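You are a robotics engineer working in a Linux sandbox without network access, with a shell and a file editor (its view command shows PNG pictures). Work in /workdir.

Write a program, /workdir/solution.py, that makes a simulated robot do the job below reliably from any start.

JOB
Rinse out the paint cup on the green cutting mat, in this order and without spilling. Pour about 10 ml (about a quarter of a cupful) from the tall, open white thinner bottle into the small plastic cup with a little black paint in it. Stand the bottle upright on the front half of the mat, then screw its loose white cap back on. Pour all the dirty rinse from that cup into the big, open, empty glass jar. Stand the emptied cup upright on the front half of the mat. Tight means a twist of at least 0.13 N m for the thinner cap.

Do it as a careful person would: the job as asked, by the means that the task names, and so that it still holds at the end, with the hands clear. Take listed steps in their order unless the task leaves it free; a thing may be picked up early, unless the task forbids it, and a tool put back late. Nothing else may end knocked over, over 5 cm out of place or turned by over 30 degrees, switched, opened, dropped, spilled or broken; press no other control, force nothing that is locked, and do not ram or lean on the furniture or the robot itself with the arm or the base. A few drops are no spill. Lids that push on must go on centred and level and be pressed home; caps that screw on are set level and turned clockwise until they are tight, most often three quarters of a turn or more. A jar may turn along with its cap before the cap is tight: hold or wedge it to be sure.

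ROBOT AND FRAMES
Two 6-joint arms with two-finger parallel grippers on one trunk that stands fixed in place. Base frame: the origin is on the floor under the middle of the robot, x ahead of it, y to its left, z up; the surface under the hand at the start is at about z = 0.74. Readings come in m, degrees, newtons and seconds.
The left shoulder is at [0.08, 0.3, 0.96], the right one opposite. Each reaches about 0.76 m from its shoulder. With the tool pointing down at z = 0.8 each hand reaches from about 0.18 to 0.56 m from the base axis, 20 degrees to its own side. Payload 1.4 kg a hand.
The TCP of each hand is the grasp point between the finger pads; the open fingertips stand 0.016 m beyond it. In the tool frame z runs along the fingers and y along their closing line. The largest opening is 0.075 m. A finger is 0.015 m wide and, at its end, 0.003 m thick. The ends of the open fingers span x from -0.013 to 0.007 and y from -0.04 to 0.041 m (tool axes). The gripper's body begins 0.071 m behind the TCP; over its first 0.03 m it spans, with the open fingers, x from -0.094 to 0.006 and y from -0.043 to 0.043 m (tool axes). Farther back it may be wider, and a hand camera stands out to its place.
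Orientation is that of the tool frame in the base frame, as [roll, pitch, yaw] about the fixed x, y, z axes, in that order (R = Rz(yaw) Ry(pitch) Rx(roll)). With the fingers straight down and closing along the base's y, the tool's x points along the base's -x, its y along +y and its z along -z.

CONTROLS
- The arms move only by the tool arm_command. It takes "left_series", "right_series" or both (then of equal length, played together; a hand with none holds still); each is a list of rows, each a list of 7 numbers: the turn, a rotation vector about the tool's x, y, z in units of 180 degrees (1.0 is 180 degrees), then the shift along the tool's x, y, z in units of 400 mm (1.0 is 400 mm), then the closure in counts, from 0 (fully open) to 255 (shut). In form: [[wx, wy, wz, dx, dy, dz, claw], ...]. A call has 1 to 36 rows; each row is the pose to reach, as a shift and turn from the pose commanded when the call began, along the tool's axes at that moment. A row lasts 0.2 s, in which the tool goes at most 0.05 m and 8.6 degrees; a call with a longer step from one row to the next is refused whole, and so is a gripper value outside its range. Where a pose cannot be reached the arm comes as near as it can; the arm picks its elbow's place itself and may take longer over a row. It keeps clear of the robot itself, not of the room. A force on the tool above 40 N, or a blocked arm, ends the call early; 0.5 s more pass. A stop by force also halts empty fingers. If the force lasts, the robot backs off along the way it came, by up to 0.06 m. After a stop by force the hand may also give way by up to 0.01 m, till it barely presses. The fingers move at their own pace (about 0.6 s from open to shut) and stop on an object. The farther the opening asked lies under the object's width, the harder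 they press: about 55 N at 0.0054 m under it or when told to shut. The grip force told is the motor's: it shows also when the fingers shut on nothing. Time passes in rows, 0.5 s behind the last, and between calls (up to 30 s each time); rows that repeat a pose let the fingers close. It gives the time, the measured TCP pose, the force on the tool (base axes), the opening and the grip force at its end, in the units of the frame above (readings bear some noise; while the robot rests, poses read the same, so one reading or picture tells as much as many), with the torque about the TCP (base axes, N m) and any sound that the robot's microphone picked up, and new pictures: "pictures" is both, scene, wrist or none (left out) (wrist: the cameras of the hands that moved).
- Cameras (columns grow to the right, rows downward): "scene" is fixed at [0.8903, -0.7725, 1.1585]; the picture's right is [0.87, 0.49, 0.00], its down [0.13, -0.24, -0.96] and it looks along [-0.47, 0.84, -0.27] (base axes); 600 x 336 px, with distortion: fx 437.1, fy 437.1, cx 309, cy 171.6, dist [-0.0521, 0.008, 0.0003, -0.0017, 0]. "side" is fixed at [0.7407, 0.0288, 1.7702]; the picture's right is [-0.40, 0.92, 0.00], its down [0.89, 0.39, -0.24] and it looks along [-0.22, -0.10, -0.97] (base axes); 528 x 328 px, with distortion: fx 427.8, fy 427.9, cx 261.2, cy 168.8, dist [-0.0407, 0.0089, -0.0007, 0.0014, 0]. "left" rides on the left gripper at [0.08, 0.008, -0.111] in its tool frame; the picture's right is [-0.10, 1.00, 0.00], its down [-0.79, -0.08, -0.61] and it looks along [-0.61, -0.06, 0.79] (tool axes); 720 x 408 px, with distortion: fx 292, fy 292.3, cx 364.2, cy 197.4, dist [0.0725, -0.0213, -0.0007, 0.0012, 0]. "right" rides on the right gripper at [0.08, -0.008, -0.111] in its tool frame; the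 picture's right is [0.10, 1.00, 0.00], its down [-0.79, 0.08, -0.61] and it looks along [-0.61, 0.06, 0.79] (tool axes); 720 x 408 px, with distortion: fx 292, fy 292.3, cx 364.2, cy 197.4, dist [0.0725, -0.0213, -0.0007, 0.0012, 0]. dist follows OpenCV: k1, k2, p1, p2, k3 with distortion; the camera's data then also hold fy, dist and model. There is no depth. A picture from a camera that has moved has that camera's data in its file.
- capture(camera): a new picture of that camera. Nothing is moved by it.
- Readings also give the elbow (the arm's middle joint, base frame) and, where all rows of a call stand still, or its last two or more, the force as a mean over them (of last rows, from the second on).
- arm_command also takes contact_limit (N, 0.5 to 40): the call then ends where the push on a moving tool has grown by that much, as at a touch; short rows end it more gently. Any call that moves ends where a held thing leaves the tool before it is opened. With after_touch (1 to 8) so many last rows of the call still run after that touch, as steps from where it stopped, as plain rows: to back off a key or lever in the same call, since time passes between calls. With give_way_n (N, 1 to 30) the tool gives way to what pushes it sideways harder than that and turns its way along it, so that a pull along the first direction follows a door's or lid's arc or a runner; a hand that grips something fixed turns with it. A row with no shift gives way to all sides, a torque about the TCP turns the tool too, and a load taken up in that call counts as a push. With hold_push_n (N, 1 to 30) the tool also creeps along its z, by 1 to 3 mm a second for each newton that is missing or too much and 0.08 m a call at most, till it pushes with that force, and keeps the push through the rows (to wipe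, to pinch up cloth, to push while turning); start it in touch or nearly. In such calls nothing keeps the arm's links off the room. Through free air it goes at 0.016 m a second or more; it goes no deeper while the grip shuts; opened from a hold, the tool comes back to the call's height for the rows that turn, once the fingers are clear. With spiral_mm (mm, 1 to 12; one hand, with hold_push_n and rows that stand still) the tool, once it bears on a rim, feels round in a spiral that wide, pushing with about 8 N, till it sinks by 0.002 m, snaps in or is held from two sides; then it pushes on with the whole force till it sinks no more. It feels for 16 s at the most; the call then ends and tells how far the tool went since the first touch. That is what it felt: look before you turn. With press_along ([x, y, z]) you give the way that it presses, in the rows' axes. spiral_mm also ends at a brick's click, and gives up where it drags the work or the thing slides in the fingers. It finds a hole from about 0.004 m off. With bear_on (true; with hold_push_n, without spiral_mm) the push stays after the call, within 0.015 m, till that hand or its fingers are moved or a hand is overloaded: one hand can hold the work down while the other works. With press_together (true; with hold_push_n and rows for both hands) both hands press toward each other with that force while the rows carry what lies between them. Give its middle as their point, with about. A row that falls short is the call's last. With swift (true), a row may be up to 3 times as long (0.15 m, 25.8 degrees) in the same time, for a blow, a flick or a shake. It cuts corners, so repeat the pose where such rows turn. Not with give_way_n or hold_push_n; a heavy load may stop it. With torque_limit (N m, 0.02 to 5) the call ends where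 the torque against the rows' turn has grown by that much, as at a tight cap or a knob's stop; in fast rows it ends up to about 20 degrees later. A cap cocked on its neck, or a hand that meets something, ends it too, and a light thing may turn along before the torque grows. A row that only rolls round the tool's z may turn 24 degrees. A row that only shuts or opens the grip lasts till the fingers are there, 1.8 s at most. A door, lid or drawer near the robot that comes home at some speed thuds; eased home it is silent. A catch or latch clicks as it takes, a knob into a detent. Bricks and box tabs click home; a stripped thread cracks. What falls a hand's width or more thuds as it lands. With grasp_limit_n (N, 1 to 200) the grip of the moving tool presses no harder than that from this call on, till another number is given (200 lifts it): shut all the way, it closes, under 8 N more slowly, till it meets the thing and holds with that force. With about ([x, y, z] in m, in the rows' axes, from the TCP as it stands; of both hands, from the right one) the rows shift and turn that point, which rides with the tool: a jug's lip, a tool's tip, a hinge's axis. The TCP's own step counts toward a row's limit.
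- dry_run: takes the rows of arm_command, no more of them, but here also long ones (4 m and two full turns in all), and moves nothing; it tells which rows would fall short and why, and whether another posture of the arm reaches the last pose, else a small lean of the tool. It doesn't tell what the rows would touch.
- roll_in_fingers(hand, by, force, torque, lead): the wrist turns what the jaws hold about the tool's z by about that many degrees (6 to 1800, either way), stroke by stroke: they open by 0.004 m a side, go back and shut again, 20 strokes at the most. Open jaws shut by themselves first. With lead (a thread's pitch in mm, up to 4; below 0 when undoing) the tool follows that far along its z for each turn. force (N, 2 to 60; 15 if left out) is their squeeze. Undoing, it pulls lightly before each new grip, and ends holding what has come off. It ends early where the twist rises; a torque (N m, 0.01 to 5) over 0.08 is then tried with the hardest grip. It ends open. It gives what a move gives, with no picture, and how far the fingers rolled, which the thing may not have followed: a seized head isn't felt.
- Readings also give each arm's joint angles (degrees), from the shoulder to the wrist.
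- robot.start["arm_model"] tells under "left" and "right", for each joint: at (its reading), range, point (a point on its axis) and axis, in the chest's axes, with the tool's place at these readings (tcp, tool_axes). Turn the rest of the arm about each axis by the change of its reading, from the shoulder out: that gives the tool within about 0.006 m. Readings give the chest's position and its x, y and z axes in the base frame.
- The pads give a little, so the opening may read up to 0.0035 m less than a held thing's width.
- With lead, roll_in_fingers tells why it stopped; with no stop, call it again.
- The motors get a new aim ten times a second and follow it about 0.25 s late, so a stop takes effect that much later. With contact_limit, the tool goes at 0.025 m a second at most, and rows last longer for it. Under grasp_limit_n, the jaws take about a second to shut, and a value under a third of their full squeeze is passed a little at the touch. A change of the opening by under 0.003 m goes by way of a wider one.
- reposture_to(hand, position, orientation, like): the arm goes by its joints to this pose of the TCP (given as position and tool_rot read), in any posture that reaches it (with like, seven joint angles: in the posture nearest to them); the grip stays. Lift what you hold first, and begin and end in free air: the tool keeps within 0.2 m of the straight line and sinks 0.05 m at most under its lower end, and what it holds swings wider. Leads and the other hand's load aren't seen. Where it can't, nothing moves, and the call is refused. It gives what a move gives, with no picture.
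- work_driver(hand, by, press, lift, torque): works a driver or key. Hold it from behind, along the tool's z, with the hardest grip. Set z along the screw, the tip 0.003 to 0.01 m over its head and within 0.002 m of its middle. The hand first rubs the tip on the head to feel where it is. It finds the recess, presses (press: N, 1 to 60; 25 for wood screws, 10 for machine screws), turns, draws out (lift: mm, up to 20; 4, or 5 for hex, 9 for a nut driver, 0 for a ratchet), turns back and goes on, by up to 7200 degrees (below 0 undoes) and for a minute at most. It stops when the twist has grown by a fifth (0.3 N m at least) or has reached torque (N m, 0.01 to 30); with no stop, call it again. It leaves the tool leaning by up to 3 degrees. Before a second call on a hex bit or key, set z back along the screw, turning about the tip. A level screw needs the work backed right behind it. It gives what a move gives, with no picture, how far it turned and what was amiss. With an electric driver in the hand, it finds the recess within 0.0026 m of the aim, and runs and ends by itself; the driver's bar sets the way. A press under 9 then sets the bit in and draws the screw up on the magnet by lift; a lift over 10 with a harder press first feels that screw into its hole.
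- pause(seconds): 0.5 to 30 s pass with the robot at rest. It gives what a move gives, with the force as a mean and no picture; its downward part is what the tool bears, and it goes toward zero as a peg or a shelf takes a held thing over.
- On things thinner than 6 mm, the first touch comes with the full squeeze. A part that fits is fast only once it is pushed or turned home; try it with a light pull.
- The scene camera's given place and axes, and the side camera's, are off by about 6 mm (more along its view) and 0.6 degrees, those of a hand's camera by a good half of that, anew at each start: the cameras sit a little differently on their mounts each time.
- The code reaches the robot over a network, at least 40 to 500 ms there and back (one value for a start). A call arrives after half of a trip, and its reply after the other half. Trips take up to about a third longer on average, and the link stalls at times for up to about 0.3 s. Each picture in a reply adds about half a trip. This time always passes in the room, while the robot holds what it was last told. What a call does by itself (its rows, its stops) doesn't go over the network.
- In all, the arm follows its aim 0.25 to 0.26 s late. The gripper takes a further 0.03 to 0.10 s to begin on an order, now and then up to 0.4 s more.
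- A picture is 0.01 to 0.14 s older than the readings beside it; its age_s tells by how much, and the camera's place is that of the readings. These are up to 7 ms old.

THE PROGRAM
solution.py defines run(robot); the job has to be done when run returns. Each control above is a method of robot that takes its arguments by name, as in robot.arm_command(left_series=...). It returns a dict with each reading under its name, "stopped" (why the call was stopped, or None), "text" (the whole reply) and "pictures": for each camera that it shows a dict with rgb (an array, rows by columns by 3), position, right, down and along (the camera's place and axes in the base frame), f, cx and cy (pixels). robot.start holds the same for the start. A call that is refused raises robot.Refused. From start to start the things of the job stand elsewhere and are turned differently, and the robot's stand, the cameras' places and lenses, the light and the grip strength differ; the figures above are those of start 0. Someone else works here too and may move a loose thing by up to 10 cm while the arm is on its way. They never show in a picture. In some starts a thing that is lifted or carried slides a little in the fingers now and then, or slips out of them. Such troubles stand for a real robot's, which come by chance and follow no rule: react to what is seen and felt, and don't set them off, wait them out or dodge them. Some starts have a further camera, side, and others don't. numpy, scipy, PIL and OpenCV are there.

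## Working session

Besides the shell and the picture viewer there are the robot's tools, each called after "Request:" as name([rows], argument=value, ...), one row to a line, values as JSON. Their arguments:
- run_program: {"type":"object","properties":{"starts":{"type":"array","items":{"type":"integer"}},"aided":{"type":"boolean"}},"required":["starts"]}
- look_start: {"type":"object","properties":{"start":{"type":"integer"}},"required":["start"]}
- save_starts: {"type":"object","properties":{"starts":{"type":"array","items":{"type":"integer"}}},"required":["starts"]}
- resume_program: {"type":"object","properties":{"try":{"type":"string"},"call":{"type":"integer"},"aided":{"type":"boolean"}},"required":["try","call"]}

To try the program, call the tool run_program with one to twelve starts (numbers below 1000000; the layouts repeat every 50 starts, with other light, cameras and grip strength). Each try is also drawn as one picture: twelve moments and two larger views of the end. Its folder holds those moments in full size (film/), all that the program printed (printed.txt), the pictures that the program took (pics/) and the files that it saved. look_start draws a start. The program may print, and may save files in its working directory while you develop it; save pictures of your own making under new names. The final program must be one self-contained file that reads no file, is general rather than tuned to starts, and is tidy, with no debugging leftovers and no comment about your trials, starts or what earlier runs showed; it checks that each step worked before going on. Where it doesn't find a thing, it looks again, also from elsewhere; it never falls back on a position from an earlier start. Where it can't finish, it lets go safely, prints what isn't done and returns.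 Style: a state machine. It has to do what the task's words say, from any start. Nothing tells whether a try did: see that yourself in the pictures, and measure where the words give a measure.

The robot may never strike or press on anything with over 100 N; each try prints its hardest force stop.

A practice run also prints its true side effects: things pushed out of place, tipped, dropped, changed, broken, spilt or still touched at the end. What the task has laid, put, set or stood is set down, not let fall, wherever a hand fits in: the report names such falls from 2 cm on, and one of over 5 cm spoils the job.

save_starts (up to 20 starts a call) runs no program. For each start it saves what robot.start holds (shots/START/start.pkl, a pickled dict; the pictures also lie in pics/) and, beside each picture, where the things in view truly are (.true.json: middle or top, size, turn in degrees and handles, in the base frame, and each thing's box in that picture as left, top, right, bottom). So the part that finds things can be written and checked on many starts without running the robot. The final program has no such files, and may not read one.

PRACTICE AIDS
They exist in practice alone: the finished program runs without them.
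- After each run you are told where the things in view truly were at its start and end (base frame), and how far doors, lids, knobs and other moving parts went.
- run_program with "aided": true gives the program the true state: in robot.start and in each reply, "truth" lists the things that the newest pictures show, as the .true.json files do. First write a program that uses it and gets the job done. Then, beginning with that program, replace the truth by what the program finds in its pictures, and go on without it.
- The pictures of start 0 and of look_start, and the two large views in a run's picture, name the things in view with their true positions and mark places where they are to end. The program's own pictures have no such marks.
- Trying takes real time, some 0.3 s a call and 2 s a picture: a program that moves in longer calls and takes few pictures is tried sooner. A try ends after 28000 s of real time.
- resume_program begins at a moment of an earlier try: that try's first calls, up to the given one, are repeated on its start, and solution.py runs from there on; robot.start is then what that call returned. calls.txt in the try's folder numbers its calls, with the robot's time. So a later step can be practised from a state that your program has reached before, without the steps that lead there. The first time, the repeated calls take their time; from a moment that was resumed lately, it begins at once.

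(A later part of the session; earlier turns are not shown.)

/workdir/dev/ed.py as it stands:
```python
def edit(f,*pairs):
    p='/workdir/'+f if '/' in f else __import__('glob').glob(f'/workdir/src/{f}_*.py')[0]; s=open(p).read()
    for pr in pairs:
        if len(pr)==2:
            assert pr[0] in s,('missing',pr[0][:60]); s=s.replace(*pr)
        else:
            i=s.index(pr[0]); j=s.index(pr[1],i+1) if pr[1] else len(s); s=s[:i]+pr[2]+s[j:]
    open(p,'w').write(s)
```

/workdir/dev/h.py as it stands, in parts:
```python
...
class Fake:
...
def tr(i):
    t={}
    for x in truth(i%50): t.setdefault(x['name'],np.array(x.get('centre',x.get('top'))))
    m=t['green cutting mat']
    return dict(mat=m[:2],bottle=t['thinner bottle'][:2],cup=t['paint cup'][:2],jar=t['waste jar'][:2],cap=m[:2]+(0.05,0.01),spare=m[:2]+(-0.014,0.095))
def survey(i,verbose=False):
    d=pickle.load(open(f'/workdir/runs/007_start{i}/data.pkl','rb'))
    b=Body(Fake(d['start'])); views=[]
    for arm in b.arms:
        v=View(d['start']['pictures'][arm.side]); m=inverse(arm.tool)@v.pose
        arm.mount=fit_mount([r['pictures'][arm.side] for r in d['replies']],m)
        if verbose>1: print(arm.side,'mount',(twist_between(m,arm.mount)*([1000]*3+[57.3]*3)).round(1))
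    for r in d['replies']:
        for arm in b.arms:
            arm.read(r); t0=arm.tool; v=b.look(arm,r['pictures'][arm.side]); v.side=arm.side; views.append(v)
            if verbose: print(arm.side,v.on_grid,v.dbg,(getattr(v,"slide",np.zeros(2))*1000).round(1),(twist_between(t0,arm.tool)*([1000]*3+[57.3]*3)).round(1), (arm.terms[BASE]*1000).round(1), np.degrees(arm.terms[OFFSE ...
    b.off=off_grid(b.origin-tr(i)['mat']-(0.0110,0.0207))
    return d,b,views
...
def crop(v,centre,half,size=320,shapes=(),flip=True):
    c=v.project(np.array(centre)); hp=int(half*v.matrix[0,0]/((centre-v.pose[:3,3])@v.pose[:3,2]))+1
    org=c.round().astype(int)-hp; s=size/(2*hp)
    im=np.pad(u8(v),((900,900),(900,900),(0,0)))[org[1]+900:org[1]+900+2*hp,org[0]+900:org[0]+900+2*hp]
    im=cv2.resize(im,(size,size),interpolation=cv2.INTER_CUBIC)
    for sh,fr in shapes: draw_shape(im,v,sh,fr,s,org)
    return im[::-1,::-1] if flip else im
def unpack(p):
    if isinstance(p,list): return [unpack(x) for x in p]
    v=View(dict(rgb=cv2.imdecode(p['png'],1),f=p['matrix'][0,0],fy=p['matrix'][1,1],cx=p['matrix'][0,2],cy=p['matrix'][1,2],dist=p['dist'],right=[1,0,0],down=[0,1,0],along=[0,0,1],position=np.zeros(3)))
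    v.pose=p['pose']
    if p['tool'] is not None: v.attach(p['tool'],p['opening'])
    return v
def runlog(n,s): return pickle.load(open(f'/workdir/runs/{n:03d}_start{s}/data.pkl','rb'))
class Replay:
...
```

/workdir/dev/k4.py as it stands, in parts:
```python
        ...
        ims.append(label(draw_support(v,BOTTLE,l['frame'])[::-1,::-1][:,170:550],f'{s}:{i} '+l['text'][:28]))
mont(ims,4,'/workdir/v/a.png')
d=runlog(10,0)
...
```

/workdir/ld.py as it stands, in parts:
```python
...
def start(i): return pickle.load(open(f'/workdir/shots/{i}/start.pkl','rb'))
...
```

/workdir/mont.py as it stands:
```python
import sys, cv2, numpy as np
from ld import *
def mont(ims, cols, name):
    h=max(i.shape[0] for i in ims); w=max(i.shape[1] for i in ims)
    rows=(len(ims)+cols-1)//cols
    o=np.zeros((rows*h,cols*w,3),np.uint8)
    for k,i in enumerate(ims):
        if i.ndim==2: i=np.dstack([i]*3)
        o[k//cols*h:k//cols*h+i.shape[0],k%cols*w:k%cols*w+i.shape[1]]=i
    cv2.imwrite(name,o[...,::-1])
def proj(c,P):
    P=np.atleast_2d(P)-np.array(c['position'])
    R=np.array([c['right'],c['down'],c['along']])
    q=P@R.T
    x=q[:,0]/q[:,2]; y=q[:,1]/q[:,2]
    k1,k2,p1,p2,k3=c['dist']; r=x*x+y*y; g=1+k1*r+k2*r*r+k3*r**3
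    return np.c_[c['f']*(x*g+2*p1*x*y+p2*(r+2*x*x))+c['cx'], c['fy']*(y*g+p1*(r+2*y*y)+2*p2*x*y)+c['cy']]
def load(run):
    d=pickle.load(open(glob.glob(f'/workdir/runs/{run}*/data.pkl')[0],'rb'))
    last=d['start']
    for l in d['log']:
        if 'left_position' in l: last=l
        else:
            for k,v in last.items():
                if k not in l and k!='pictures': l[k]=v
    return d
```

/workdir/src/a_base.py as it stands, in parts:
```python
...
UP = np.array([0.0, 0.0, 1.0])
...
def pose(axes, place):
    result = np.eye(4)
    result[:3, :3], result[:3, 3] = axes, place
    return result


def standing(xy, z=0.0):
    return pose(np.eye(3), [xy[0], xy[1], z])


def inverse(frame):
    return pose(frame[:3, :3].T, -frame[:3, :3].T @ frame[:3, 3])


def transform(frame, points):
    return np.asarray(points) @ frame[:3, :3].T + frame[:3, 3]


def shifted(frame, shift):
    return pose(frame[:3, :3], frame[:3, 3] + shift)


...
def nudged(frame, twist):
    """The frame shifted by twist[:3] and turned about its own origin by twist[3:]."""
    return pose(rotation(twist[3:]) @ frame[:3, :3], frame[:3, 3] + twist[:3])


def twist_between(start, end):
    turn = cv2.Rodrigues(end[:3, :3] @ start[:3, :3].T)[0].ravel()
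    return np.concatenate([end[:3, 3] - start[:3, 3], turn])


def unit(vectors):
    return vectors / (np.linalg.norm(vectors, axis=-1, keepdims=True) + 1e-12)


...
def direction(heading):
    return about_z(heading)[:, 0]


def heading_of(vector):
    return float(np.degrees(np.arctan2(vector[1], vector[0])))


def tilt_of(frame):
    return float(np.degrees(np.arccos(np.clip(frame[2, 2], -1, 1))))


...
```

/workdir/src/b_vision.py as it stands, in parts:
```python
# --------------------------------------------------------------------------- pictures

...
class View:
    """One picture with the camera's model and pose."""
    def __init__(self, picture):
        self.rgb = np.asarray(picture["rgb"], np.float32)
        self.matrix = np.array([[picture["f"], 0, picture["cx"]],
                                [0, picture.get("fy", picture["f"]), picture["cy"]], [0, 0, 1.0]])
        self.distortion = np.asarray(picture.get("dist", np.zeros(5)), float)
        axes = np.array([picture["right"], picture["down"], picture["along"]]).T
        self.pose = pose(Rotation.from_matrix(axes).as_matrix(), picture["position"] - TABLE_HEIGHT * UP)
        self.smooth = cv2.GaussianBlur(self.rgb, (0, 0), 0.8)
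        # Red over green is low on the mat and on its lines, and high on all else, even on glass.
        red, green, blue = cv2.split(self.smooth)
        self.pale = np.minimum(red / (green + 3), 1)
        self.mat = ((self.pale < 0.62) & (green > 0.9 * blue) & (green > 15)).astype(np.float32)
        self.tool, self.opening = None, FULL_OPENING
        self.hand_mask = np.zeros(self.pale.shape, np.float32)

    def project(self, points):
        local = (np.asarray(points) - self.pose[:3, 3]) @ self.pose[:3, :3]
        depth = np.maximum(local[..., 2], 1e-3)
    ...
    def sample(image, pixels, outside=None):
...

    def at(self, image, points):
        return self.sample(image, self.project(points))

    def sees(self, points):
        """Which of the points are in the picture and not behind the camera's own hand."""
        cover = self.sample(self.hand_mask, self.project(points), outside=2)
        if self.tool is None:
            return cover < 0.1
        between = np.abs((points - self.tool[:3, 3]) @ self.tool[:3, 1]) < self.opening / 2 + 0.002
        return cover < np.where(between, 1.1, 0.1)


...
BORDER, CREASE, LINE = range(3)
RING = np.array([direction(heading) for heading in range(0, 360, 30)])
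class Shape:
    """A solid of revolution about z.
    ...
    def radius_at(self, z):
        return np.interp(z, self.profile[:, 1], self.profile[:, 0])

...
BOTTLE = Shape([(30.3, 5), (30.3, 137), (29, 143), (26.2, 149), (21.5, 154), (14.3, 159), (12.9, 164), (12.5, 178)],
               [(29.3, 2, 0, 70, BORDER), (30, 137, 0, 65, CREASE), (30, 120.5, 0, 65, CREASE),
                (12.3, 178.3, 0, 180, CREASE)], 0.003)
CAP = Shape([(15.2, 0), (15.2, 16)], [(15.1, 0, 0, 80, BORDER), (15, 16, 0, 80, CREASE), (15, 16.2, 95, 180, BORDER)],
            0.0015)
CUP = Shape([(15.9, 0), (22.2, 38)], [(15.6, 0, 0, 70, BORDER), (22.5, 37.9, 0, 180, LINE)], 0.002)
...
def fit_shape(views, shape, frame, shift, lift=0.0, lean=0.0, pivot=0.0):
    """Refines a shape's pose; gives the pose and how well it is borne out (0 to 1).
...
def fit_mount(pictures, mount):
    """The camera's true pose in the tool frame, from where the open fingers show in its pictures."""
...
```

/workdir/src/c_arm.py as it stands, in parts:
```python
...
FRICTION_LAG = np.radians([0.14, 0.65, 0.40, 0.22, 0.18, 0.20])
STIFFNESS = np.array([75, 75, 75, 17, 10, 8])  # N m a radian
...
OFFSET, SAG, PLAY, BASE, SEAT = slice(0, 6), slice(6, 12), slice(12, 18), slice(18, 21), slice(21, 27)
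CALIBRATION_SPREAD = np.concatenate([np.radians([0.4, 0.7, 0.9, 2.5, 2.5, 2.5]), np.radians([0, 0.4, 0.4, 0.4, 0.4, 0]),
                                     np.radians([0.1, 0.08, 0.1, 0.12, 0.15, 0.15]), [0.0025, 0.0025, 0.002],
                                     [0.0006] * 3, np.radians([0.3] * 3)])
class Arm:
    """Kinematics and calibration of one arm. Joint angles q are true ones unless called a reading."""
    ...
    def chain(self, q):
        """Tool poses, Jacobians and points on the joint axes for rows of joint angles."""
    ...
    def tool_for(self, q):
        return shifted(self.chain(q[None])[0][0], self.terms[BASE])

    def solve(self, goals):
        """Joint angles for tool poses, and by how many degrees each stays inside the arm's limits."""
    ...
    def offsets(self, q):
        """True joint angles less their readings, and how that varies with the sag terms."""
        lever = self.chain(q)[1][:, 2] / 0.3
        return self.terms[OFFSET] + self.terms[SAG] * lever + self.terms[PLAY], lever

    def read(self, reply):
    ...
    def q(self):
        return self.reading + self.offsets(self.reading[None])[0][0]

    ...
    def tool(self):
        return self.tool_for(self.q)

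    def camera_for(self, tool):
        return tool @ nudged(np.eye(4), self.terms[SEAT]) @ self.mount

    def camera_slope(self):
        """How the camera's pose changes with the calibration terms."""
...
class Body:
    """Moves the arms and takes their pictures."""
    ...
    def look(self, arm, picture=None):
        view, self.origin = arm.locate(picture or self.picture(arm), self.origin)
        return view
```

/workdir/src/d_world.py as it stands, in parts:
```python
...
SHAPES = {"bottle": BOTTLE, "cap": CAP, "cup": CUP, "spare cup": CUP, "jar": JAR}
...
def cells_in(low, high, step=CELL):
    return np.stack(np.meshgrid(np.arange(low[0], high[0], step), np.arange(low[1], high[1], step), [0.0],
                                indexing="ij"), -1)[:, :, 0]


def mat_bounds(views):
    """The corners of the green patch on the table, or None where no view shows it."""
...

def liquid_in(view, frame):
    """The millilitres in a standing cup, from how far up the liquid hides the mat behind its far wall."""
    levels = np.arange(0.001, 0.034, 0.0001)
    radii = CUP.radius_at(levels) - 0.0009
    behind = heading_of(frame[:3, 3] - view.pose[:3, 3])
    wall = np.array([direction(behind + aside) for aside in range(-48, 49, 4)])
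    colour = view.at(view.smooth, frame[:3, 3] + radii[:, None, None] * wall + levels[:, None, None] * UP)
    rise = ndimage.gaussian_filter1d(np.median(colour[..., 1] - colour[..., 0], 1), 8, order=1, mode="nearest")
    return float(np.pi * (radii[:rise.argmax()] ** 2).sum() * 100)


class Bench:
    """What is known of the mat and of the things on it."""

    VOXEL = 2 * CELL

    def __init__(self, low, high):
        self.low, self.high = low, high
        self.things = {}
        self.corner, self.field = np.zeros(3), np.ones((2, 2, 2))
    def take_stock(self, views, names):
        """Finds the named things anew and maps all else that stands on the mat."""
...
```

```bash
cd /workdir && cat > dev/k6.py <<'E'
from h import *
out=pickle.load(open('/workdir/v/cal.pkl','rb'))
def feats(arm,r):
    arm.reading=r['reading']; S=arm.camera_slope(); J=S[:,OFFSET]; cam=arm.camera_for(arm.tool)
    tools,sl,pts=arm.chain(arm.q[None]); tool=tools[0]; pts=pts[0]; axes=sl[0,3:].T
    com=transform(tool,(-0.035,0,-0.10))
    lever=np.cross(axes,com-pts)[:,2]
    F={}
    F['off']=(J,np.radians([0.6,1,1,3,3,3])); F['base']=(S[:,BASE],[0.01]*3); F['seat']=(S[:,SEAT],CALIBRATION_SPREAD[SEAT])
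    F['sag']=(S[:,SAG],np.radians([0,.4,.4,.4,.4,0]))
    F['sagc']=(J*lever/0.3,np.radians([0,.6,.6,.6,.6,0]))
    F['sign']=(J*np.tanh(lever/0.01),np.radians([0,0,0,.15,.15,.15]))
    F['scale']=(J*(arm.q-arm.home),[0.01]*6)
    F['h1']=(np.hstack([J*np.sin(arm.q),J*np.cos(arm.q)]),np.radians([0.4]*12))
    F['h2']=(np.hstack([J*np.sin(2*arm.q),J*np.cos(2*arm.q)]),np.radians([0.2]*12))
    def rot(ax,p): return np.r_[np.cross(ax,cam[:3,3]-p),ax]
    F['tilt']=(np.array([rot(a,pts[0]) for a in np.eye(3)[:2]]).T,np.radians([0.4]*2))
    F['len']=(np.array([np.r_[unit(b-a),0,0,0] for a,b in ((pts[1],pts[2]),(pts[2],pts[3]),(pts[3],pts[4]))]).T,[0.002]*3)
    F['tcp']=(np.vstack([tool[:3,:3],np.zeros((3,3))]),[0.002]*3)
    F['axis']=(np.array([rot(unit(np.cross(axes[0],axes[1])),pts[1]),rot(unit(pts[2]-pts[1]),pts[2]),rot(unit(np.cross(axes[2],pts[2]-pts[1])),pts[2]),rot(unit(pts[3]-pts[2]),pts[3]),rot(unit(np.cross(axes[2],pts[3]-pts[2])),pts[3]),rot(unit(np.cross(axes[3],axes[4])),pts[4]),rot(unit(np.cross(axes[5],axes[4])),pts[5])]).T,np.radians([0.3]*7))
    miss=twist_between(cam,r['cam'])+J@(np.radians([0.15,0.04,0.01,0.01,0.03,0.03])*r['sliding'])
    return F,miss
def fit(data,names,train=None):
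    A=[np.hstack([F[n][0]*F[n][1] for n in names]) for F,m in data]; W=np.array([1/0.0004]*3+[1/0.0015]*3)
    idx=range(len(data)) if train is None else train
    H=sum((A[i].T*W**2)@A[i] for i in idx)+np.eye(A[0].shape[1]); x=np.linalg.solve(H,sum((A[i].T*W**2)@data[i][1] for i in idx))
    return x*np.concatenate([data[0][0][n][1] for n in names]),np.array([m-a@x for a,(F,m) in zip(A,data)])
sets=[]
for s,side,recs in out:
    st=pickle.load(open(f'/workdir/runs/007_start{s}/data.pkl','rb'))['start']; arm=Arm(side,st); arm.mount=recs[0]['mount']
    arm.terms[OFFSET]=recs[-1]['terms'][OFFSET]; arm.terms[BASE]=recs[-1]['terms'][BASE]
    sets.append([feats(arm,r) for r in recs])
if __name__=='__main__':
  B=['off','base','seat']
  for extra in ([],['sag'],['sagc'],['sagc','sign'],['sagc','sign','scale'],['sagc','sign','h1'],['sagc','sign','h2'],['sagc','sign','tilt'],['sagc','sign','len'],['sagc','sign','tcp'],['sagc','sign','axis'],['sagc','sign','tilt','len','tcp','axis'],['sagc','sign','h1','h2'],['sagc','sign','tilt','len','tcp','axis','h1','h2']):
    R=[];C=[]
    for data in sets:
        R.append(fit(data,B+extra)[1])
        for k in range(0,len(data),2): C.append(fit(data,B+extra,[i for i in range(len(data)) if i//2!=k//2])[1][k:k+2])
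    f=lambda R:(np.sqrt((np.vstack(R)**2).mean(0))*([1000]*3+[57.3]*3)).round(2)
    print(f(R),f(C),extra)
  for data in sets:
    x,_=fit(data,B+['sagc','sign','scale','tilt']); print(np.degrees(x[15:21]).round(2),np.degrees(x[24:27]).round(2),(x[27:33]*100).round(2),np.degrees(x[33:]).round(2))
E
cd dev && python3 k6.py
```

```text
[0.32 0.49 0.75 0.15 0.09 0.12] [0.47 0.59 0.9  0.18 0.11 0.13] []
[0.3  0.38 0.63 0.12 0.07 0.1 ] [0.44 0.49 0.79 0.16 0.09 0.11] ['sag']
[0.3  0.36 0.65 0.12 0.07 0.1 ] [0.44 0.47 0.82 0.15 0.09 0.11] ['sagc']
[0.29 0.36 0.65 0.12 0.07 0.09] [0.44 0.46 0.82 0.15 0.09 0.11] ['sagc', 'sign']
[0.31 0.34 0.62 0.12 0.06 0.08] [0.48 0.5  0.85 0.16 0.09 0.11] ['sagc', 'sign', 'scale']
[0.27 0.34 0.59 0.12 0.06 0.08] [0.45 0.51 0.87 0.16 0.1  0.11] ['sagc', 'sign', 'h1']
[0.26 0.35 0.59 0.11 0.06 0.08] [0.44 0.52 0.89 0.17 0.1  0.11] ['sagc', 'sign', 'h2']
[0.21 0.27 0.21 0.04 0.03 0.05] [0.28 0.33 0.26 0.05 0.04 0.05] ['sagc', 'sign', 'tilt']
[0.28 0.33 0.6  0.12 0.06 0.09] [0.43 0.45 0.81 0.16 0.08 0.11] ['sagc', 'sign', 'len']
[0.29 0.35 0.65 0.12 0.07 0.09] [0.44 0.49 0.82 0.15 0.09 0.11] ['sagc', 'sign', 'tcp']
[0.24 0.28 0.62 0.11 0.06 0.05] [0.37 0.43 0.79 0.16 0.09 0.06] ['sagc', 'sign', 'axis']
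[0.18 0.19 0.18 0.04 0.03 0.04] [0.28 0.25 0.22 0.05 0.05 0.05] ['sagc', 'sign', 'tilt', 'len', 'tcp', 'axis']
[0.26 0.35 0.58 0.11 0.06 0.08] [0.48 0.54 0.93 0.17 0.11 0.11] ['sagc', 'sign', 'h1', 'h2']
[0.16 0.18 0.17 0.03 0.03 0.04] [0.28 0.25 0.23 0.05 0.05 0.06] ['sagc', 'sign', 'tilt', 'len', 'tcp', 'axis', 'h1', 'h2']
[ 0.   -0.35  0.09 -0.22 -0.08  0.  ] [ 0.   -0.01  0.  ] [ 0.07 -0.05 -0.22 -0.27 -0.31 -0.06] [ 0.05 -1.01]
[ 0.   -0.26  0.17 -0.34 -0.11  0.  ] [-0.  -0.1  0. ] [-0.22 -0.06 -0.26 -0.2  -0.68  0.1 ] [-0.42 -0.73]
[ 0.   -0.24 -0.04 -0.11 -0.01  0.  ] [ 0.   -0.08 -0.  ] [ 0.23  0.03 -0.19 -0.28 -0.2  -0.14] [-0.12 -0.73]
[ 0.   -0.34  0.06 -0.55 -0.07  0.  ] [ 0.   -0.11 -0.  ] [-0.16 -0.05 -0.08 -0.04 -0.38 -0.1 ] [ 0.   -0.68]
[ 0.   -0.11 -0.24 -0.44  0.02  0.  ] [-0.01 -0.11  0.  ] [ 0.24  0.23 -0.21 -0.25 -0.13  0.1 ] [-0.11 -0.86]
[ 0.   -0.35  0.12 -0.46 -0.05  0.  ] [-0.02 -0.08 -0.  ] [-0.11 -0.02 -0.14 -0.19 -0.48  0.04] [ 0.05 -1.41]
```

```bash
cd /workdir && cp -r src dev/src_010 && cat > /tmp/e.py <<'E'
import sys; sys.path.insert(0,'/workdir/dev')
from ed import edit
edit('c',
('# Calibration terms:','class Arm:','''# How far each link trails its motor.
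BACKLASH = np.radians([0.15, 0.04, 0.01, 0.01, 0.03, 0.03])
HAND_MIDDLE = np.array([-0.035, 0, -0.1])
# Calibration terms: the joints' offsets, sag and play, and twists of the arm's base and of the camera's seat.
OFFSET, SAG, PLAY, BASE, SEAT = (slice(first, first + 6) for first in range(0, 30, 6))
CALIBRATION_SPREAD = np.concatenate([np.radians([0.4, 0.7, 0.9, 2.5, 2.5, 2.5]), np.radians([0, 0.15, 0.15, 0.2, 0.1, 0]),
                                     np.radians([0.05, 0.03, 0.04, 0.05, 0.08, 0.08]),
                                     [0.0025, 0.0025, 0.002], np.radians([0.3, 0.5, 0]),
                                     [0.0006] * 3, np.radians([0.3] * 3)])
USUAL_SAG = np.radians([0, -0.27, 0, -0.35, -0.05, 0])
USUAL_LEAN = np.radians([0, -0.8, 0])


'''),
('        # The readings are more nearly','        self.reading = self.home','''        self.terms = np.concatenate([np.zeros(6), USUAL_SAG, np.zeros(9), USUAL_LEAN, np.zeros(6)])
        self.home_levers = self.levers(self.home[None], HAND_MIDDLE)
        # The readings are more nearly right about the TCP's place than about the tool's turn.
        spread = np.diag(CALIBRATION_SPREAD)
        spread[BASE][:3] -= self.chain(self.home[None])[1][0, :3] @ spread[OFFSET]
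        self.covariance = spread @ spread.T
'''),
('        self.reading = self.home\n','        self.reading, self.slack = self.home, np.zeros(6)\n'),
('    def chain(self, q):','        axes, points = [], []','''    def chain(self, q, as_read=False):
        """Tool poses, Jacobians and points on the joint axes for rows of joint angles."""
        base = np.eye(4) if as_read else nudged(self.home_tool, self.terms[BASE]) @ inverse(self.home_tool)
        turn, shift = np.tile(base[:3, :3], (len(q), 1, 1)), np.tile(base[:3, 3], (len(q), 1))
'''),
('    def tool_for(self, q):','    def solve','''    def levers(self, q, point):
        """The lever arm, about each joint, of an upward force at a point of the tool frame."""
        tools, slopes, _ = self.chain(q)
        return slopes[:, 2] + np.einsum("nij,ni->nj", slopes[:, 3:], np.cross(tools[:, :3, :3] @ point, UP))

'''),
('goals[:, :3, 3] - self.terms[BASE]','goals[:, :3, 3]'),
('        lever = self.chain(q)[1][:, 2] / 0.3\n','        lever = (self.levers(q, HAND_MIDDLE) - self.home_levers) / 0.3\n'),
('self.chain(joints[None])','self.chain(joints[None], as_read=True)'),
('        self.reading = joints\n','        self.reading, self.slack = joints, np.clip(self.slack + joints - self.reading, -BACKLASH, BACKLASH)\n'),
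('return self.reading + self.offsets(self.reading[None])[0][0]','return self.reading - self.slack + self.offsets(self.reading[None])[0][0]'),
('return self.tool_for(self.q)','return self.chain(self.q[None])[0][0]'),
('        slope[:3, BASE] = np.eye(3)\n','''        slope[:, BASE] = np.eye(6)
        slope[:3, BASE][:, 3:] = np.cross(np.eye(3), (tool - self.home_tool)[:3, 3]).T
'''),
('        tools, slopes, _ = self.chain(path)\n','        readings, result',''),
('result.append(reading + FRICTION_LAG * self.sliding)\n        return result + strain','result.append(reading + (FRICTION_LAG + BACKLASH) * self.sliding)\n        return result + self.lift * self.levers(path, self.lift_point) / STIFFNESS'),
('zip([self.reading, *readings], readings)','zip([self.reading - self.slack, *readings], readings)'),
('self.chain(np.vstack([self.command, commands]))[0]','self.chain(np.vstack([self.command, commands]), as_read=True)[0]'),
)
edit('e',('np.concatenate([hand, forearm], 1) + arm.terms[BASE]','np.concatenate([hand, forearm], 1)'),('[0][:, :3, 3] + arm.terms[BASE]','[0][:, :3, 3]'))
E
python3 /tmp/e.py && grep -n "BASE\|tool_for" src/*.py && cat > dev/k7.py <<'E'
from h import *
def replay_views(n,s):
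    """(call index, arm side, view, log entries) with the present calibration code"""
    r=Replay(n,s); d=runlog(n,s); b=Body(r); out=[]
    for arm in b.arms:
        nominal=arm.chain(arm.reading[None],True)[0][0]; arm.mount=inverse(nominal)@View(r.start['pictures'][arm.side]).pose
    reps=[r.arm_command(),r.arm_command()]
    views=[]
    for arm in b.arms:
        arm.mount=fit_mount([x['pictures'][arm.side] for x in reps],arm.mount)
        for x in reps: arm.read(x); views.append(b.look(arm,x['pictures'][arm.side]))
    for i,(name,k,rep) in enumerate(d['calls'][2:],3):
        rep=getattr(r,name)()
        if name=='capture':
            arm=b.left if k['camera']=='left' else b.right
            logs=[l for l in d['log'] if l['call']==i]
            if logs and logs[0]['label']=='level' : continue
            v=b.look(arm,rep['pictures'][arm.side]); out.append((i,arm.side,v,logs))
        else:
            for arm in b.arms: arm.read(rep)
    return b,views,out
if __name__=='__main__':
  ims=[]
  for s in (0,2,3):
    b,views,out=replay_views(10,s)
    bench=Bench(*mat_bounds(views)); bench.take_stock(views,list(SHAPES)); place=bench.things['bottle']; off=place[:2,3]-tr(s)['bottle']; print(s,off.round(4),[np.degrees(a.terms[BASE][3:5]).round(2) for a in b.arms])
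    end={0:(0.508,-0.295),2:(0.45,-0.308),3:(0.455,-0.238)}[s]; rec=[]
    for i,side,v,logs in out:
        if logs and logs[0]['label']=='confirm' and logs[0]['args'][0]=='bottle':
            p=place if i<30 else standing(end+off)
            f,sup=fit_shape([v],BOTTLE,p,0.004,0.005,0.5,0.1); print(i,side,v.on_grid,round(sup,2),((transform(f,0.1*UP)-transform(p,0.1*UP))*1000).round(1),round(tilt_of(f),1)); rec.append((v,f))
            if i<8 and i>5 or 72<i<88:
                az=heading_of(v.pose[:3,3]-f[:3,3]); zs=np.arange(0.18,0.04,-0.00025)
                P=np.array([[BOTTLE.radius_at(z)*direction(az+a)+z*UP for a in range(-70,71,1)] for z in zs])
                im=np.ascontiguousarray(v.at(v.rgb,transform(f,P)).astype(np.uint8))
                for z in range(50,180,10): cv2.putText(im,f'-{z}',(0,int((180-z)*4)+4),0,0.35,(255,255,0))
                ims.append(im)
  mont(ims,6,'/workdir/v/a.png')
E
rm -f v/a.png; cd dev && python3 k7.py
```

```text
src/c_arm.py:11:OFFSET, SAG, PLAY, BASE, SEAT = (slice(first, first + 6) for first in range(0, 30, 6))
src/c_arm.py:36:        spread[BASE][:3] -= self.chain(self.home[None])[1][0, :3] @ spread[OFFSET]
src/c_arm.py:48:        base = np.eye(4) if as_read else nudged(self.home_tool, self.terms[BASE]) @ inverse(self.home_tool)
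src/c_arm.py:130:        slope[:, BASE] = np.eye(6)
src/c_arm.py:131:        slope[:3, BASE][:, 3:] = np.cross(np.eye(3), (tool - self.home_tool)[:3, 3]).T
0 [0.0019 0.0001] [array([ 0.15, -0.67]), array([-0.46, -0.87])]
5 left True 0.68 [-0.5  1.8  0.5] 0.1
7 left False 0.55 [-1.4  1.3  0.9] 0.4
11 left False 0.56 [ 0.4 -0.2  0.8] 0.5
80 left False 0.52 [ 0.9 -0.3  3.4] 0.3
2 [0.0018 0.0007] [array([-0.03, -0.65]), array([-0.11, -0.57])]
5 left True 0.7 [-0.4  1.2  0.8] 0.3
7 left False 0.62 [-1.4  0.4  1.9] 0.3
11 left False 0.64 [-1.5  0.6  1.2] 0.4
86 left False 0.58 [7.1 8.6 3.9] 0.5
100 left True 0.26 [1.1 7.  0.7] 0.3
102 left False 0.51 [ 5.5 10.  -0.3] 0.5
107 left False 0.38 [ 3.3  1.3 -2.6] 0.3
3 [ 0.0016 -0.0013] [array([-0.11, -0.58]), array([-0.02, -1.61])]
5 left True 0.69 [-0.5  1.7  0.6] 0.3
7 left False 0.56 [0.6 0.4 1.5] 0.8
10 left False 0.54 [-0.2  0.7  0.3] 0.2
78 left False 0.54 [3.  4.1 2.6] 0.5
92 left True 0.63 [2.1 6.3 0.7] 0.1
94 left False 0.46 [1.4 5.8 1. ] 0.0
97 left False 0.54 [ 3.6  4.  -2.4] 0.4
```

View /workdir/v/a.png

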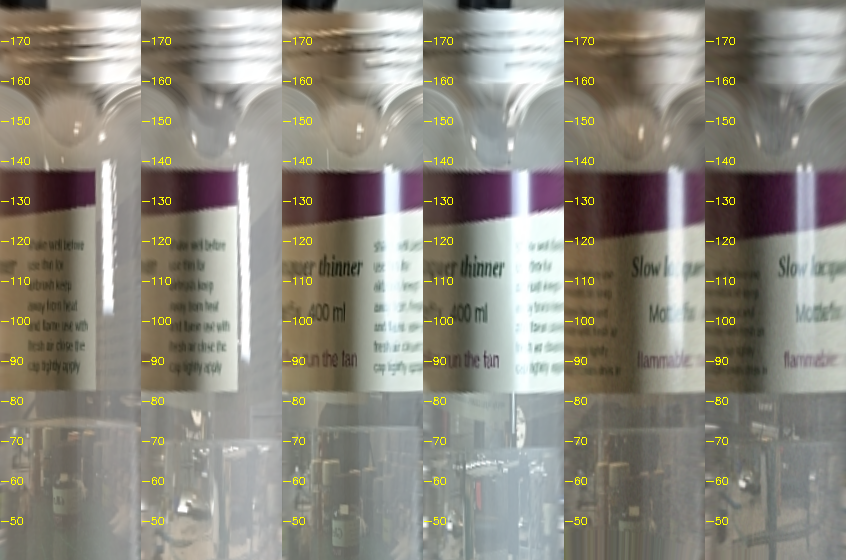

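```bash
cd /workdir && cat dev/p1.py && cat > dev/k8.py <<'E'
from h import *
NECK = Shape([(30.3, 125),(30.3, 137), (29, 143), (26.2, 149), (21.5, 154), (14.3, 159), (12.9, 164), (12.7, 178)],
               [(30, 137, 0, 65, CREASE),(12.4, 178, 95, 180, CREASE),(11.0, 178, 0, 80, CREASE)], 0.002)
ims=[]
for s in (2,3):
    d=runlog(10,s); l=[l for l in d['log'] if l['label']=='neck'][0]
    caps=[x['frame'] for x in d['log'] if x['label']=='grip' and x['args'][0]=='cap'][1:]
    for v,c in zip(unpack(l['view']),caps):
        f,sup=fit_shape([v],NECK,l['frame'],0.003,0.0003); print(s,sup,((f-l['frame'])[:3,3]*1000).round(1))
        ims+= [crop(v,f[:3,3]+0.172*UP,0.04,380),crop(v,f[:3,3]+0.172*UP,0.04,380,[(NECK,f),(CAP,c)])]
mont(ims,4,'/workdir/v/a.png')
E
rm -f v/a.png; cd dev && python3 k8.py
```

```text
from h import *
import copy
d,b,views=survey(8); T8=tr(8); lo,hi=mat_bounds(views)
t=time.time(); B=Bench(lo,hi); B.take_stock(views,list(SHAPES)); 
def layout(i):
    T=tr(i); sh=T['mat']-T8['mat']-b.off; c=copy.copy(B); c.low=lo+sh; c.high=hi+sh; c.corner=B.corner+np.r_[sh,0]
    c.things={n:standing(T[n.split()[0]]) for n in SHAPES}; return c,T
for a in b.arms: a.terms[:]=0
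def m(c): return '  - ' if c is None else f'{c.merit*1000:4.0f}'
if __name__=='__main__':
  print(time.time()-t,{k:v[:2,3].round(3) for k,v in B.things.items()})
  for i in range(0,50):
    c,T=layout(i); t=time.time(); L,R=(Space(c,a,c.things) for a in b.arms)
    g=plan_take_and_pour(L,'bottle','cup'); 
    p=g and plan_pour(L.holding('bottle',inverse(g.value[1])@c.things['bottle']),'cup').value
    print(i,T['mat'],'bottle',m(g),g and (round(heading_of(g.value[1][:3,2])),round(tilt_of(g.value[1])-90),p.heading,round(p.spin+heading_of(g.value[1][:3,2]))),'cap',m(plan_grasp(R,'cap',GRASPS['cap'])),end=' ')
    th=dict(c.things); del th['bottle'],th['cap']
    print('cup',[m(plan_take_and_pour(Space(c,a,th),'cup','jar')) for a in b.arms],round(time.time()-t,1))
2 0.5206900576441948 [-0.2  0.2  0.5]
2 0.43318435380288606 [-0.1 -0.5  0.7]
3 0.48805831713831854 [-0.3  0.1  0.5]
3 0.6506331981553651 [-0.2 -0.2  0.7]
```

View /workdir/v/a.png

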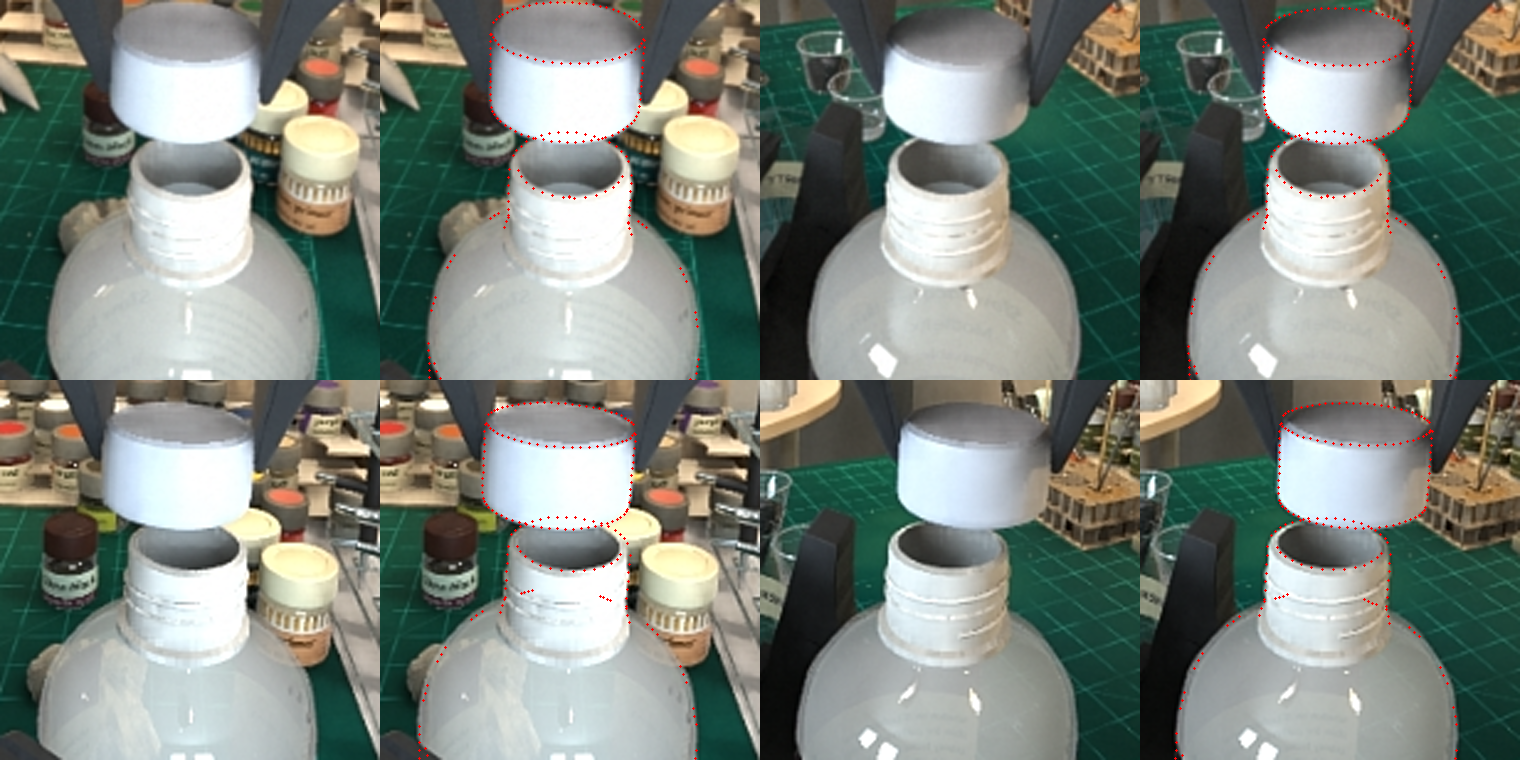

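```bash
cd /workdir && cat > /tmp/e.py <<'E'
import sys; sys.path.insert(0,'/workdir/dev')
from ed import edit
edit('b',
('(30, 120.5, 0, 65, CREASE)','(30, 82.3, 0, 65, CREASE)'),
('CAP = Shape(','NECK = Shape([(12.6, 163), (12.4, 177)],\n             [(14.2, 159.5, 0, 70, CREASE), (12.3, 177.7, 95, 180, BORDER), (10.6, 178, 0, 120, CREASE)], 0.0015)\nCAP = Shape('),
('        self.hand_mask = np.zeros(self.pale.shape, np.float32)\n','        self.hand_mask = np.zeros(self.pale.shape, np.float32)\n        self.free_depth = np.full(self.pale.shape, 9, np.float32)\n        self.on_grid = False\n'),
('    def at(self, image, points):','''    def obstruct(self, centres, radii):
        """Marks that nothing behind these balls can be seen."""
        depths = (centres - self.pose[:3, 3]) @ self.pose[:3, 2]
        pixels = np.clip(self.project(centres), -5000, 5000).round().astype(int).tolist()
        for k in np.argsort(-depths)[:np.sum(depths > 0.05)]:
            size = int(self.matrix[0, 0] * (radii[k] + 0.005) / depths[k])
            cv2.circle(self.free_depth, pixels[k], size, float(depths[k]), -1)

    def at(self, image, points):'''),
('        """Which of the points are in the picture and not behind','# ------','''        """Which of the points are in the picture and not behind a hand."""
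        pixels = self.project(points)
        cover = self.sample(self.hand_mask, pixels, outside=2)
        if self.tool is None:
            return cover < 0.1
        between = np.abs((points - self.tool[:3, 3]) @ self.tool[:3, 1]) < self.opening / 2 + 0.002
        depths = (points - self.pose[:3, 3]) @ self.pose[:3, 2]
        return (cover < np.where(between, 1.1, 0.1)) & (depths < self.sample(self.free_depth, pixels))


'''))
edit('d',
('def liquid_in(','class Bench','''def liquid_in(view, frame):
    """The millilitres in a standing cup, from how far up the liquid hides the mat behind its far wall."""
    middle, eye, step = frame[:3, 3], view.pose[:3, 3], 0.0002
    levels = np.arange(0.001, 0.033, step)
    radii = CUP.radius_at(levels) - 0.0009
    wall = np.array([direction(heading_of(middle - eye) + aside) for aside in range(-60, 61, 3)])
    points = middle + radii[:, None, None] * wall + levels[:, None, None] * UP
    at_rim = points + (eye - points) * (CUP.height - points[..., 2:]) / (eye[2] - points[..., 2:])
    red, green, _ = np.moveaxis(view.at(view.smooth, points), -1, 0)
    usable = (np.abs(np.linalg.norm((at_rim - middle)[..., :2], axis=-1) - CUP.radius) > 0.0035) & (red < 170)
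    redness = red / (green + 3)
    pool = np.median(view.at(view.smooth, middle + 0.007 * RING + 0.003 * UP), 0)
    dry, wet = np.percentile(redness[usable], 20), pool[0] / (pool[1] + 3)
    votes = (np.clip((redness - dry) / max(wet - dry, 0.15), 0, 1) - 0.55) * usable * view.sees(points)
    return float(1e6 * np.pi * step * (radii[:np.cumsum(votes.sum(1)).argmax()] ** 2).sum())


'''))
E
python3 /tmp/e.py; cat > dev/k9.py <<'E'
from k7 import *
for s in (0,2,3):
    d=runlog(10,s); print(s,[round(liquid_in(unpack(l['view']),l['frame']),1) for l in d['log'] if l['label']=='level'])
for s in (0,2,3):
    b,views,out=replay_views(10,s)
    for i,side,v,logs in out:
        if logs and logs[0]['label']=='confirm':
            sh=SHAPES[logs[0]['args'][0]]; p=standing(logs[0]['frame'][:2,3])
            f,sup=fit_shape([v],sh,p,0.003,0.0004 if v.on_grid else 0.002)
            print(s,i,logs[0]['args'][0],v.on_grid,round(sup,2),((f-p)[:3,3]*1000).round(1),np.sort([round(fit_shape([v],sh,shifted(p,r*RING[k]),0.003,0.002)[1],2) for r in (0.03,0.06) for k in range(0,12,2)])[-4:])
R={}
for i in S7:
    d=pickle.load(open(f'/workdir/runs/007_start{i}/data.pkl','rb')); b=Body(Fake(d['start'])); views=[]
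    for arm in b.arms:
        arm.mount=fit_mount([r['pictures'][arm.side] for r in d['replies']],inverse(arm.chain(arm.reading[None],True)[0][0])@View(d['start']['pictures'][arm.side]).pose)
        for r in d['replies']: arm.read(r); views.append(b.look(arm,r['pictures'][arm.side]))
    B=Bench(*mat_bounds(views)); B.take_stock(views,list(SHAPES)); T=tr(i)
    print(i,len(B.things),[(a.terms[BASE][:3]*1000).round(1) for a in b.arms],((B.things['cup'][:2,3]-T['cup'])*1000).round(1))
    for v in views:
        for n,f in B.things.items():
            P=transform(f,SHAPES[n].surface*(0.8,0.8,0.9)); R.setdefault(n,[]).append((v.sees(P)&(v.at(v.pale,P)<0.4)).mean())
        P=cells_in(B.low+0.03,B.low+(0.1,0.12),0.01).reshape(-1,3); R.setdefault('bare',[]).append(np.median(v.at(v.pale,P)[v.sees(P)]))
for n,r in R.items(): print(n,np.nanpercentile(r,[0,50,90,100]).round(2))
E
cd dev && python3 k9.py 2>&1 | grep -v Warn
```

```text
  return _methods._mean(a, axis=axis, dtype=dtype,
  ret = ret.dtype.type(ret / rcount)
0 [3.3, 3.0, 2.9, 3.0, 2.7, 2.9, 2.9, 2.9, 2.2, 2.4, 2.1, 2.5, 2.1, 2.1, 2.5, 2.7, 2.7, 3.0, 2.5, 2.7, 5.4, 9.3, 12.9]
2 [7.0, 7.1, 7.1, 7.3, 7.5, 7.5, 7.3, 7.1, 7.3, 7.1, 7.3, 7.1, 7.1, 7.3, 7.3, 7.3, 7.3, 7.3, 7.3, 7.3, 7.3, 6.8, 8.0, 10.4, 13.5, 15.7, 17.4]
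3 [3.0, 3.0, 3.0, 3.0, 3.0, 2.9, 2.9, 2.9, 3.2, 3.0, 2.7, 2.7, 2.7, 2.5, 2.7, 2.7, 2.7, 2.9, 2.5, 2.7, 4.0, 5.3, 7.9, 11.7, 14.1]
0 5 bottle True 0.71 [-0.3  2.1  0.5] [0.34 0.37 0.41 0.49]
0 7 bottle False 0.56 [-1.4  2.2  1.3] [0.27 0.32 0.32 0.37]
0 11 bottle False 0.59 [0.3 5.6 0.7] [0.28 0.32 0.35 0.37]
0 18 cup True 0.92 [-0.8  2.2  0.1] [0.31 0.31 0.37 0.4 ]
0 80 bottle False 0.53 [1.2 7.1 3.4] [0.24 0.25 0.28 0.29]
2 5 bottle True 0.75 [-0.5  1.9  0.7] [0.35 0.38 0.39 0.43]
2 7 bottle False 0.66 [-1.5  1.7  1.9] [0.33 0.33 0.34 0.36]
2 11 bottle False 0.72 [0.2 4.9 1.5] [0.3  0.3  0.3  0.39]
2 18 cup True 0.94 [-0.6  2.   0.1] [0.32 0.33 0.33 0.4 ]
2 86 bottle False 0.61 [0.4 4.2 3.6] [0.31 0.32 0.36 0.36]
2 89 cap True 0.83 [-0.3  1.9  0.1] [0.29 0.31 0.31 0.32]
2 94 cap True 0.76 [-0.5  2.1 -0.1] [0.26 0.26 0.27 0.31]
2 100 bottle True 0.65 [-0.4  2.   0.7] [0.29 0.31 0.34 0.39]
2 102 bottle False 0.57 [-0.3  2.8  1.1] [0.31 0.34 0.38 0.44]
2 107 bottle False 0.51 [-1.6  3.4  0.4] [0.38 0.4  0.41 0.51]
3 5 bottle True 0.7 [-1.   2.   0.6] [0.36 0.38 0.38 0.39]
3 7 bottle False 0.54 [-1.7  1.2  1.2] [0.23 0.23 0.3  0.31]
3 10 bottle False 0.57 [-0.6  4.5  0.1] [0.28 0.29 0.29 0.33]
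3 17 cup True 0.95 [-1.1  1.9  0. ] [0.33 0.34 0.38 0.39]
3 78 bottle False 0.58 [-0.4  3.   2.4] [0.29 0.31 0.32 0.34]
3 81 cap True 0.84 [-1.   2.  -0.1] [0.29 0.29 0.3  0.33]
3 86 cap True 0.69 [-1.1  2.  -0.2] [0.24 0.24 0.25 0.3 ]
3 92 bottle True 0.66 [-0.9  2.   0.6] [0.32 0.33 0.37 0.38]
3 94 bottle False 0.51 [-0.7  2.6  1. ] [0.24 0.25 0.28 0.3 ]
3 97 bottle False 0.41 [-3.1  0.7 -2.4] [0.38 0.39 0.39 0.4 ]
0 5 [array([11. , -1.2,  2.5]), array([-13. ,  -4.5,   5.4])] [1.8 0.4]
1 5 [array([12.8,  2.9,  3.8]), array([-13.4,  -1.7,   5.1])] [2.5 0.6]
2 5 [array([10.1,  5.8,  3.6]), array([-7.3, -2.2,  5.5])] [1.9 0.6]
3 5 [array([-3.9, -6.3,  3. ]), array([13.8, -0.3,  3.7])] [ 1.6 -1.1]
7 5 [array([11.3,  3.3,  3.4]), array([16.8,  5.3,  3.1])] [1.1 1.7]
8 5 [array([-6.8,  4.3,  3.2]), array([5.7, 0.9, 3. ])] [-0.5  2.2]
14 5 [array([-21.1,   3.5,   1.7]), array([-10.3,   4.5,   4.3])] [-0.2  3. ]
20 5 [array([ 6.6, -4.4,  3.7]), array([-2.1, -4.8,  6.1])] [ 3.9 -0.7]
27 5 [array([-5.6, -0.6,  3.6]), array([ 4.7, -2.7,  5.1])] [0.5 1.6]
31 5 [array([17.9, -5.4,  4.2]), array([-2. ,  4. ,  6.7])] [5.2 0.9]
36 5 [array([ 1.5, -0.6,  2.6]), array([-6.5,  2. ,  5.1])] [1.7 1. ]
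43 5 [array([-15.4,  -3.7,   3.6]), array([ 1. , -7.4,  4.4])] [ 1.1 -0.6]
bottle [0. 0. 0. 0.]
cap [0. 0. 0. 0.]
cup [0. 0. 0. 0.]
spare cup [0. 0. 0. 0.]
jar [0.   0.1  0.18 0.23]
bare [0.08 0.25 0.33 0.51]
```

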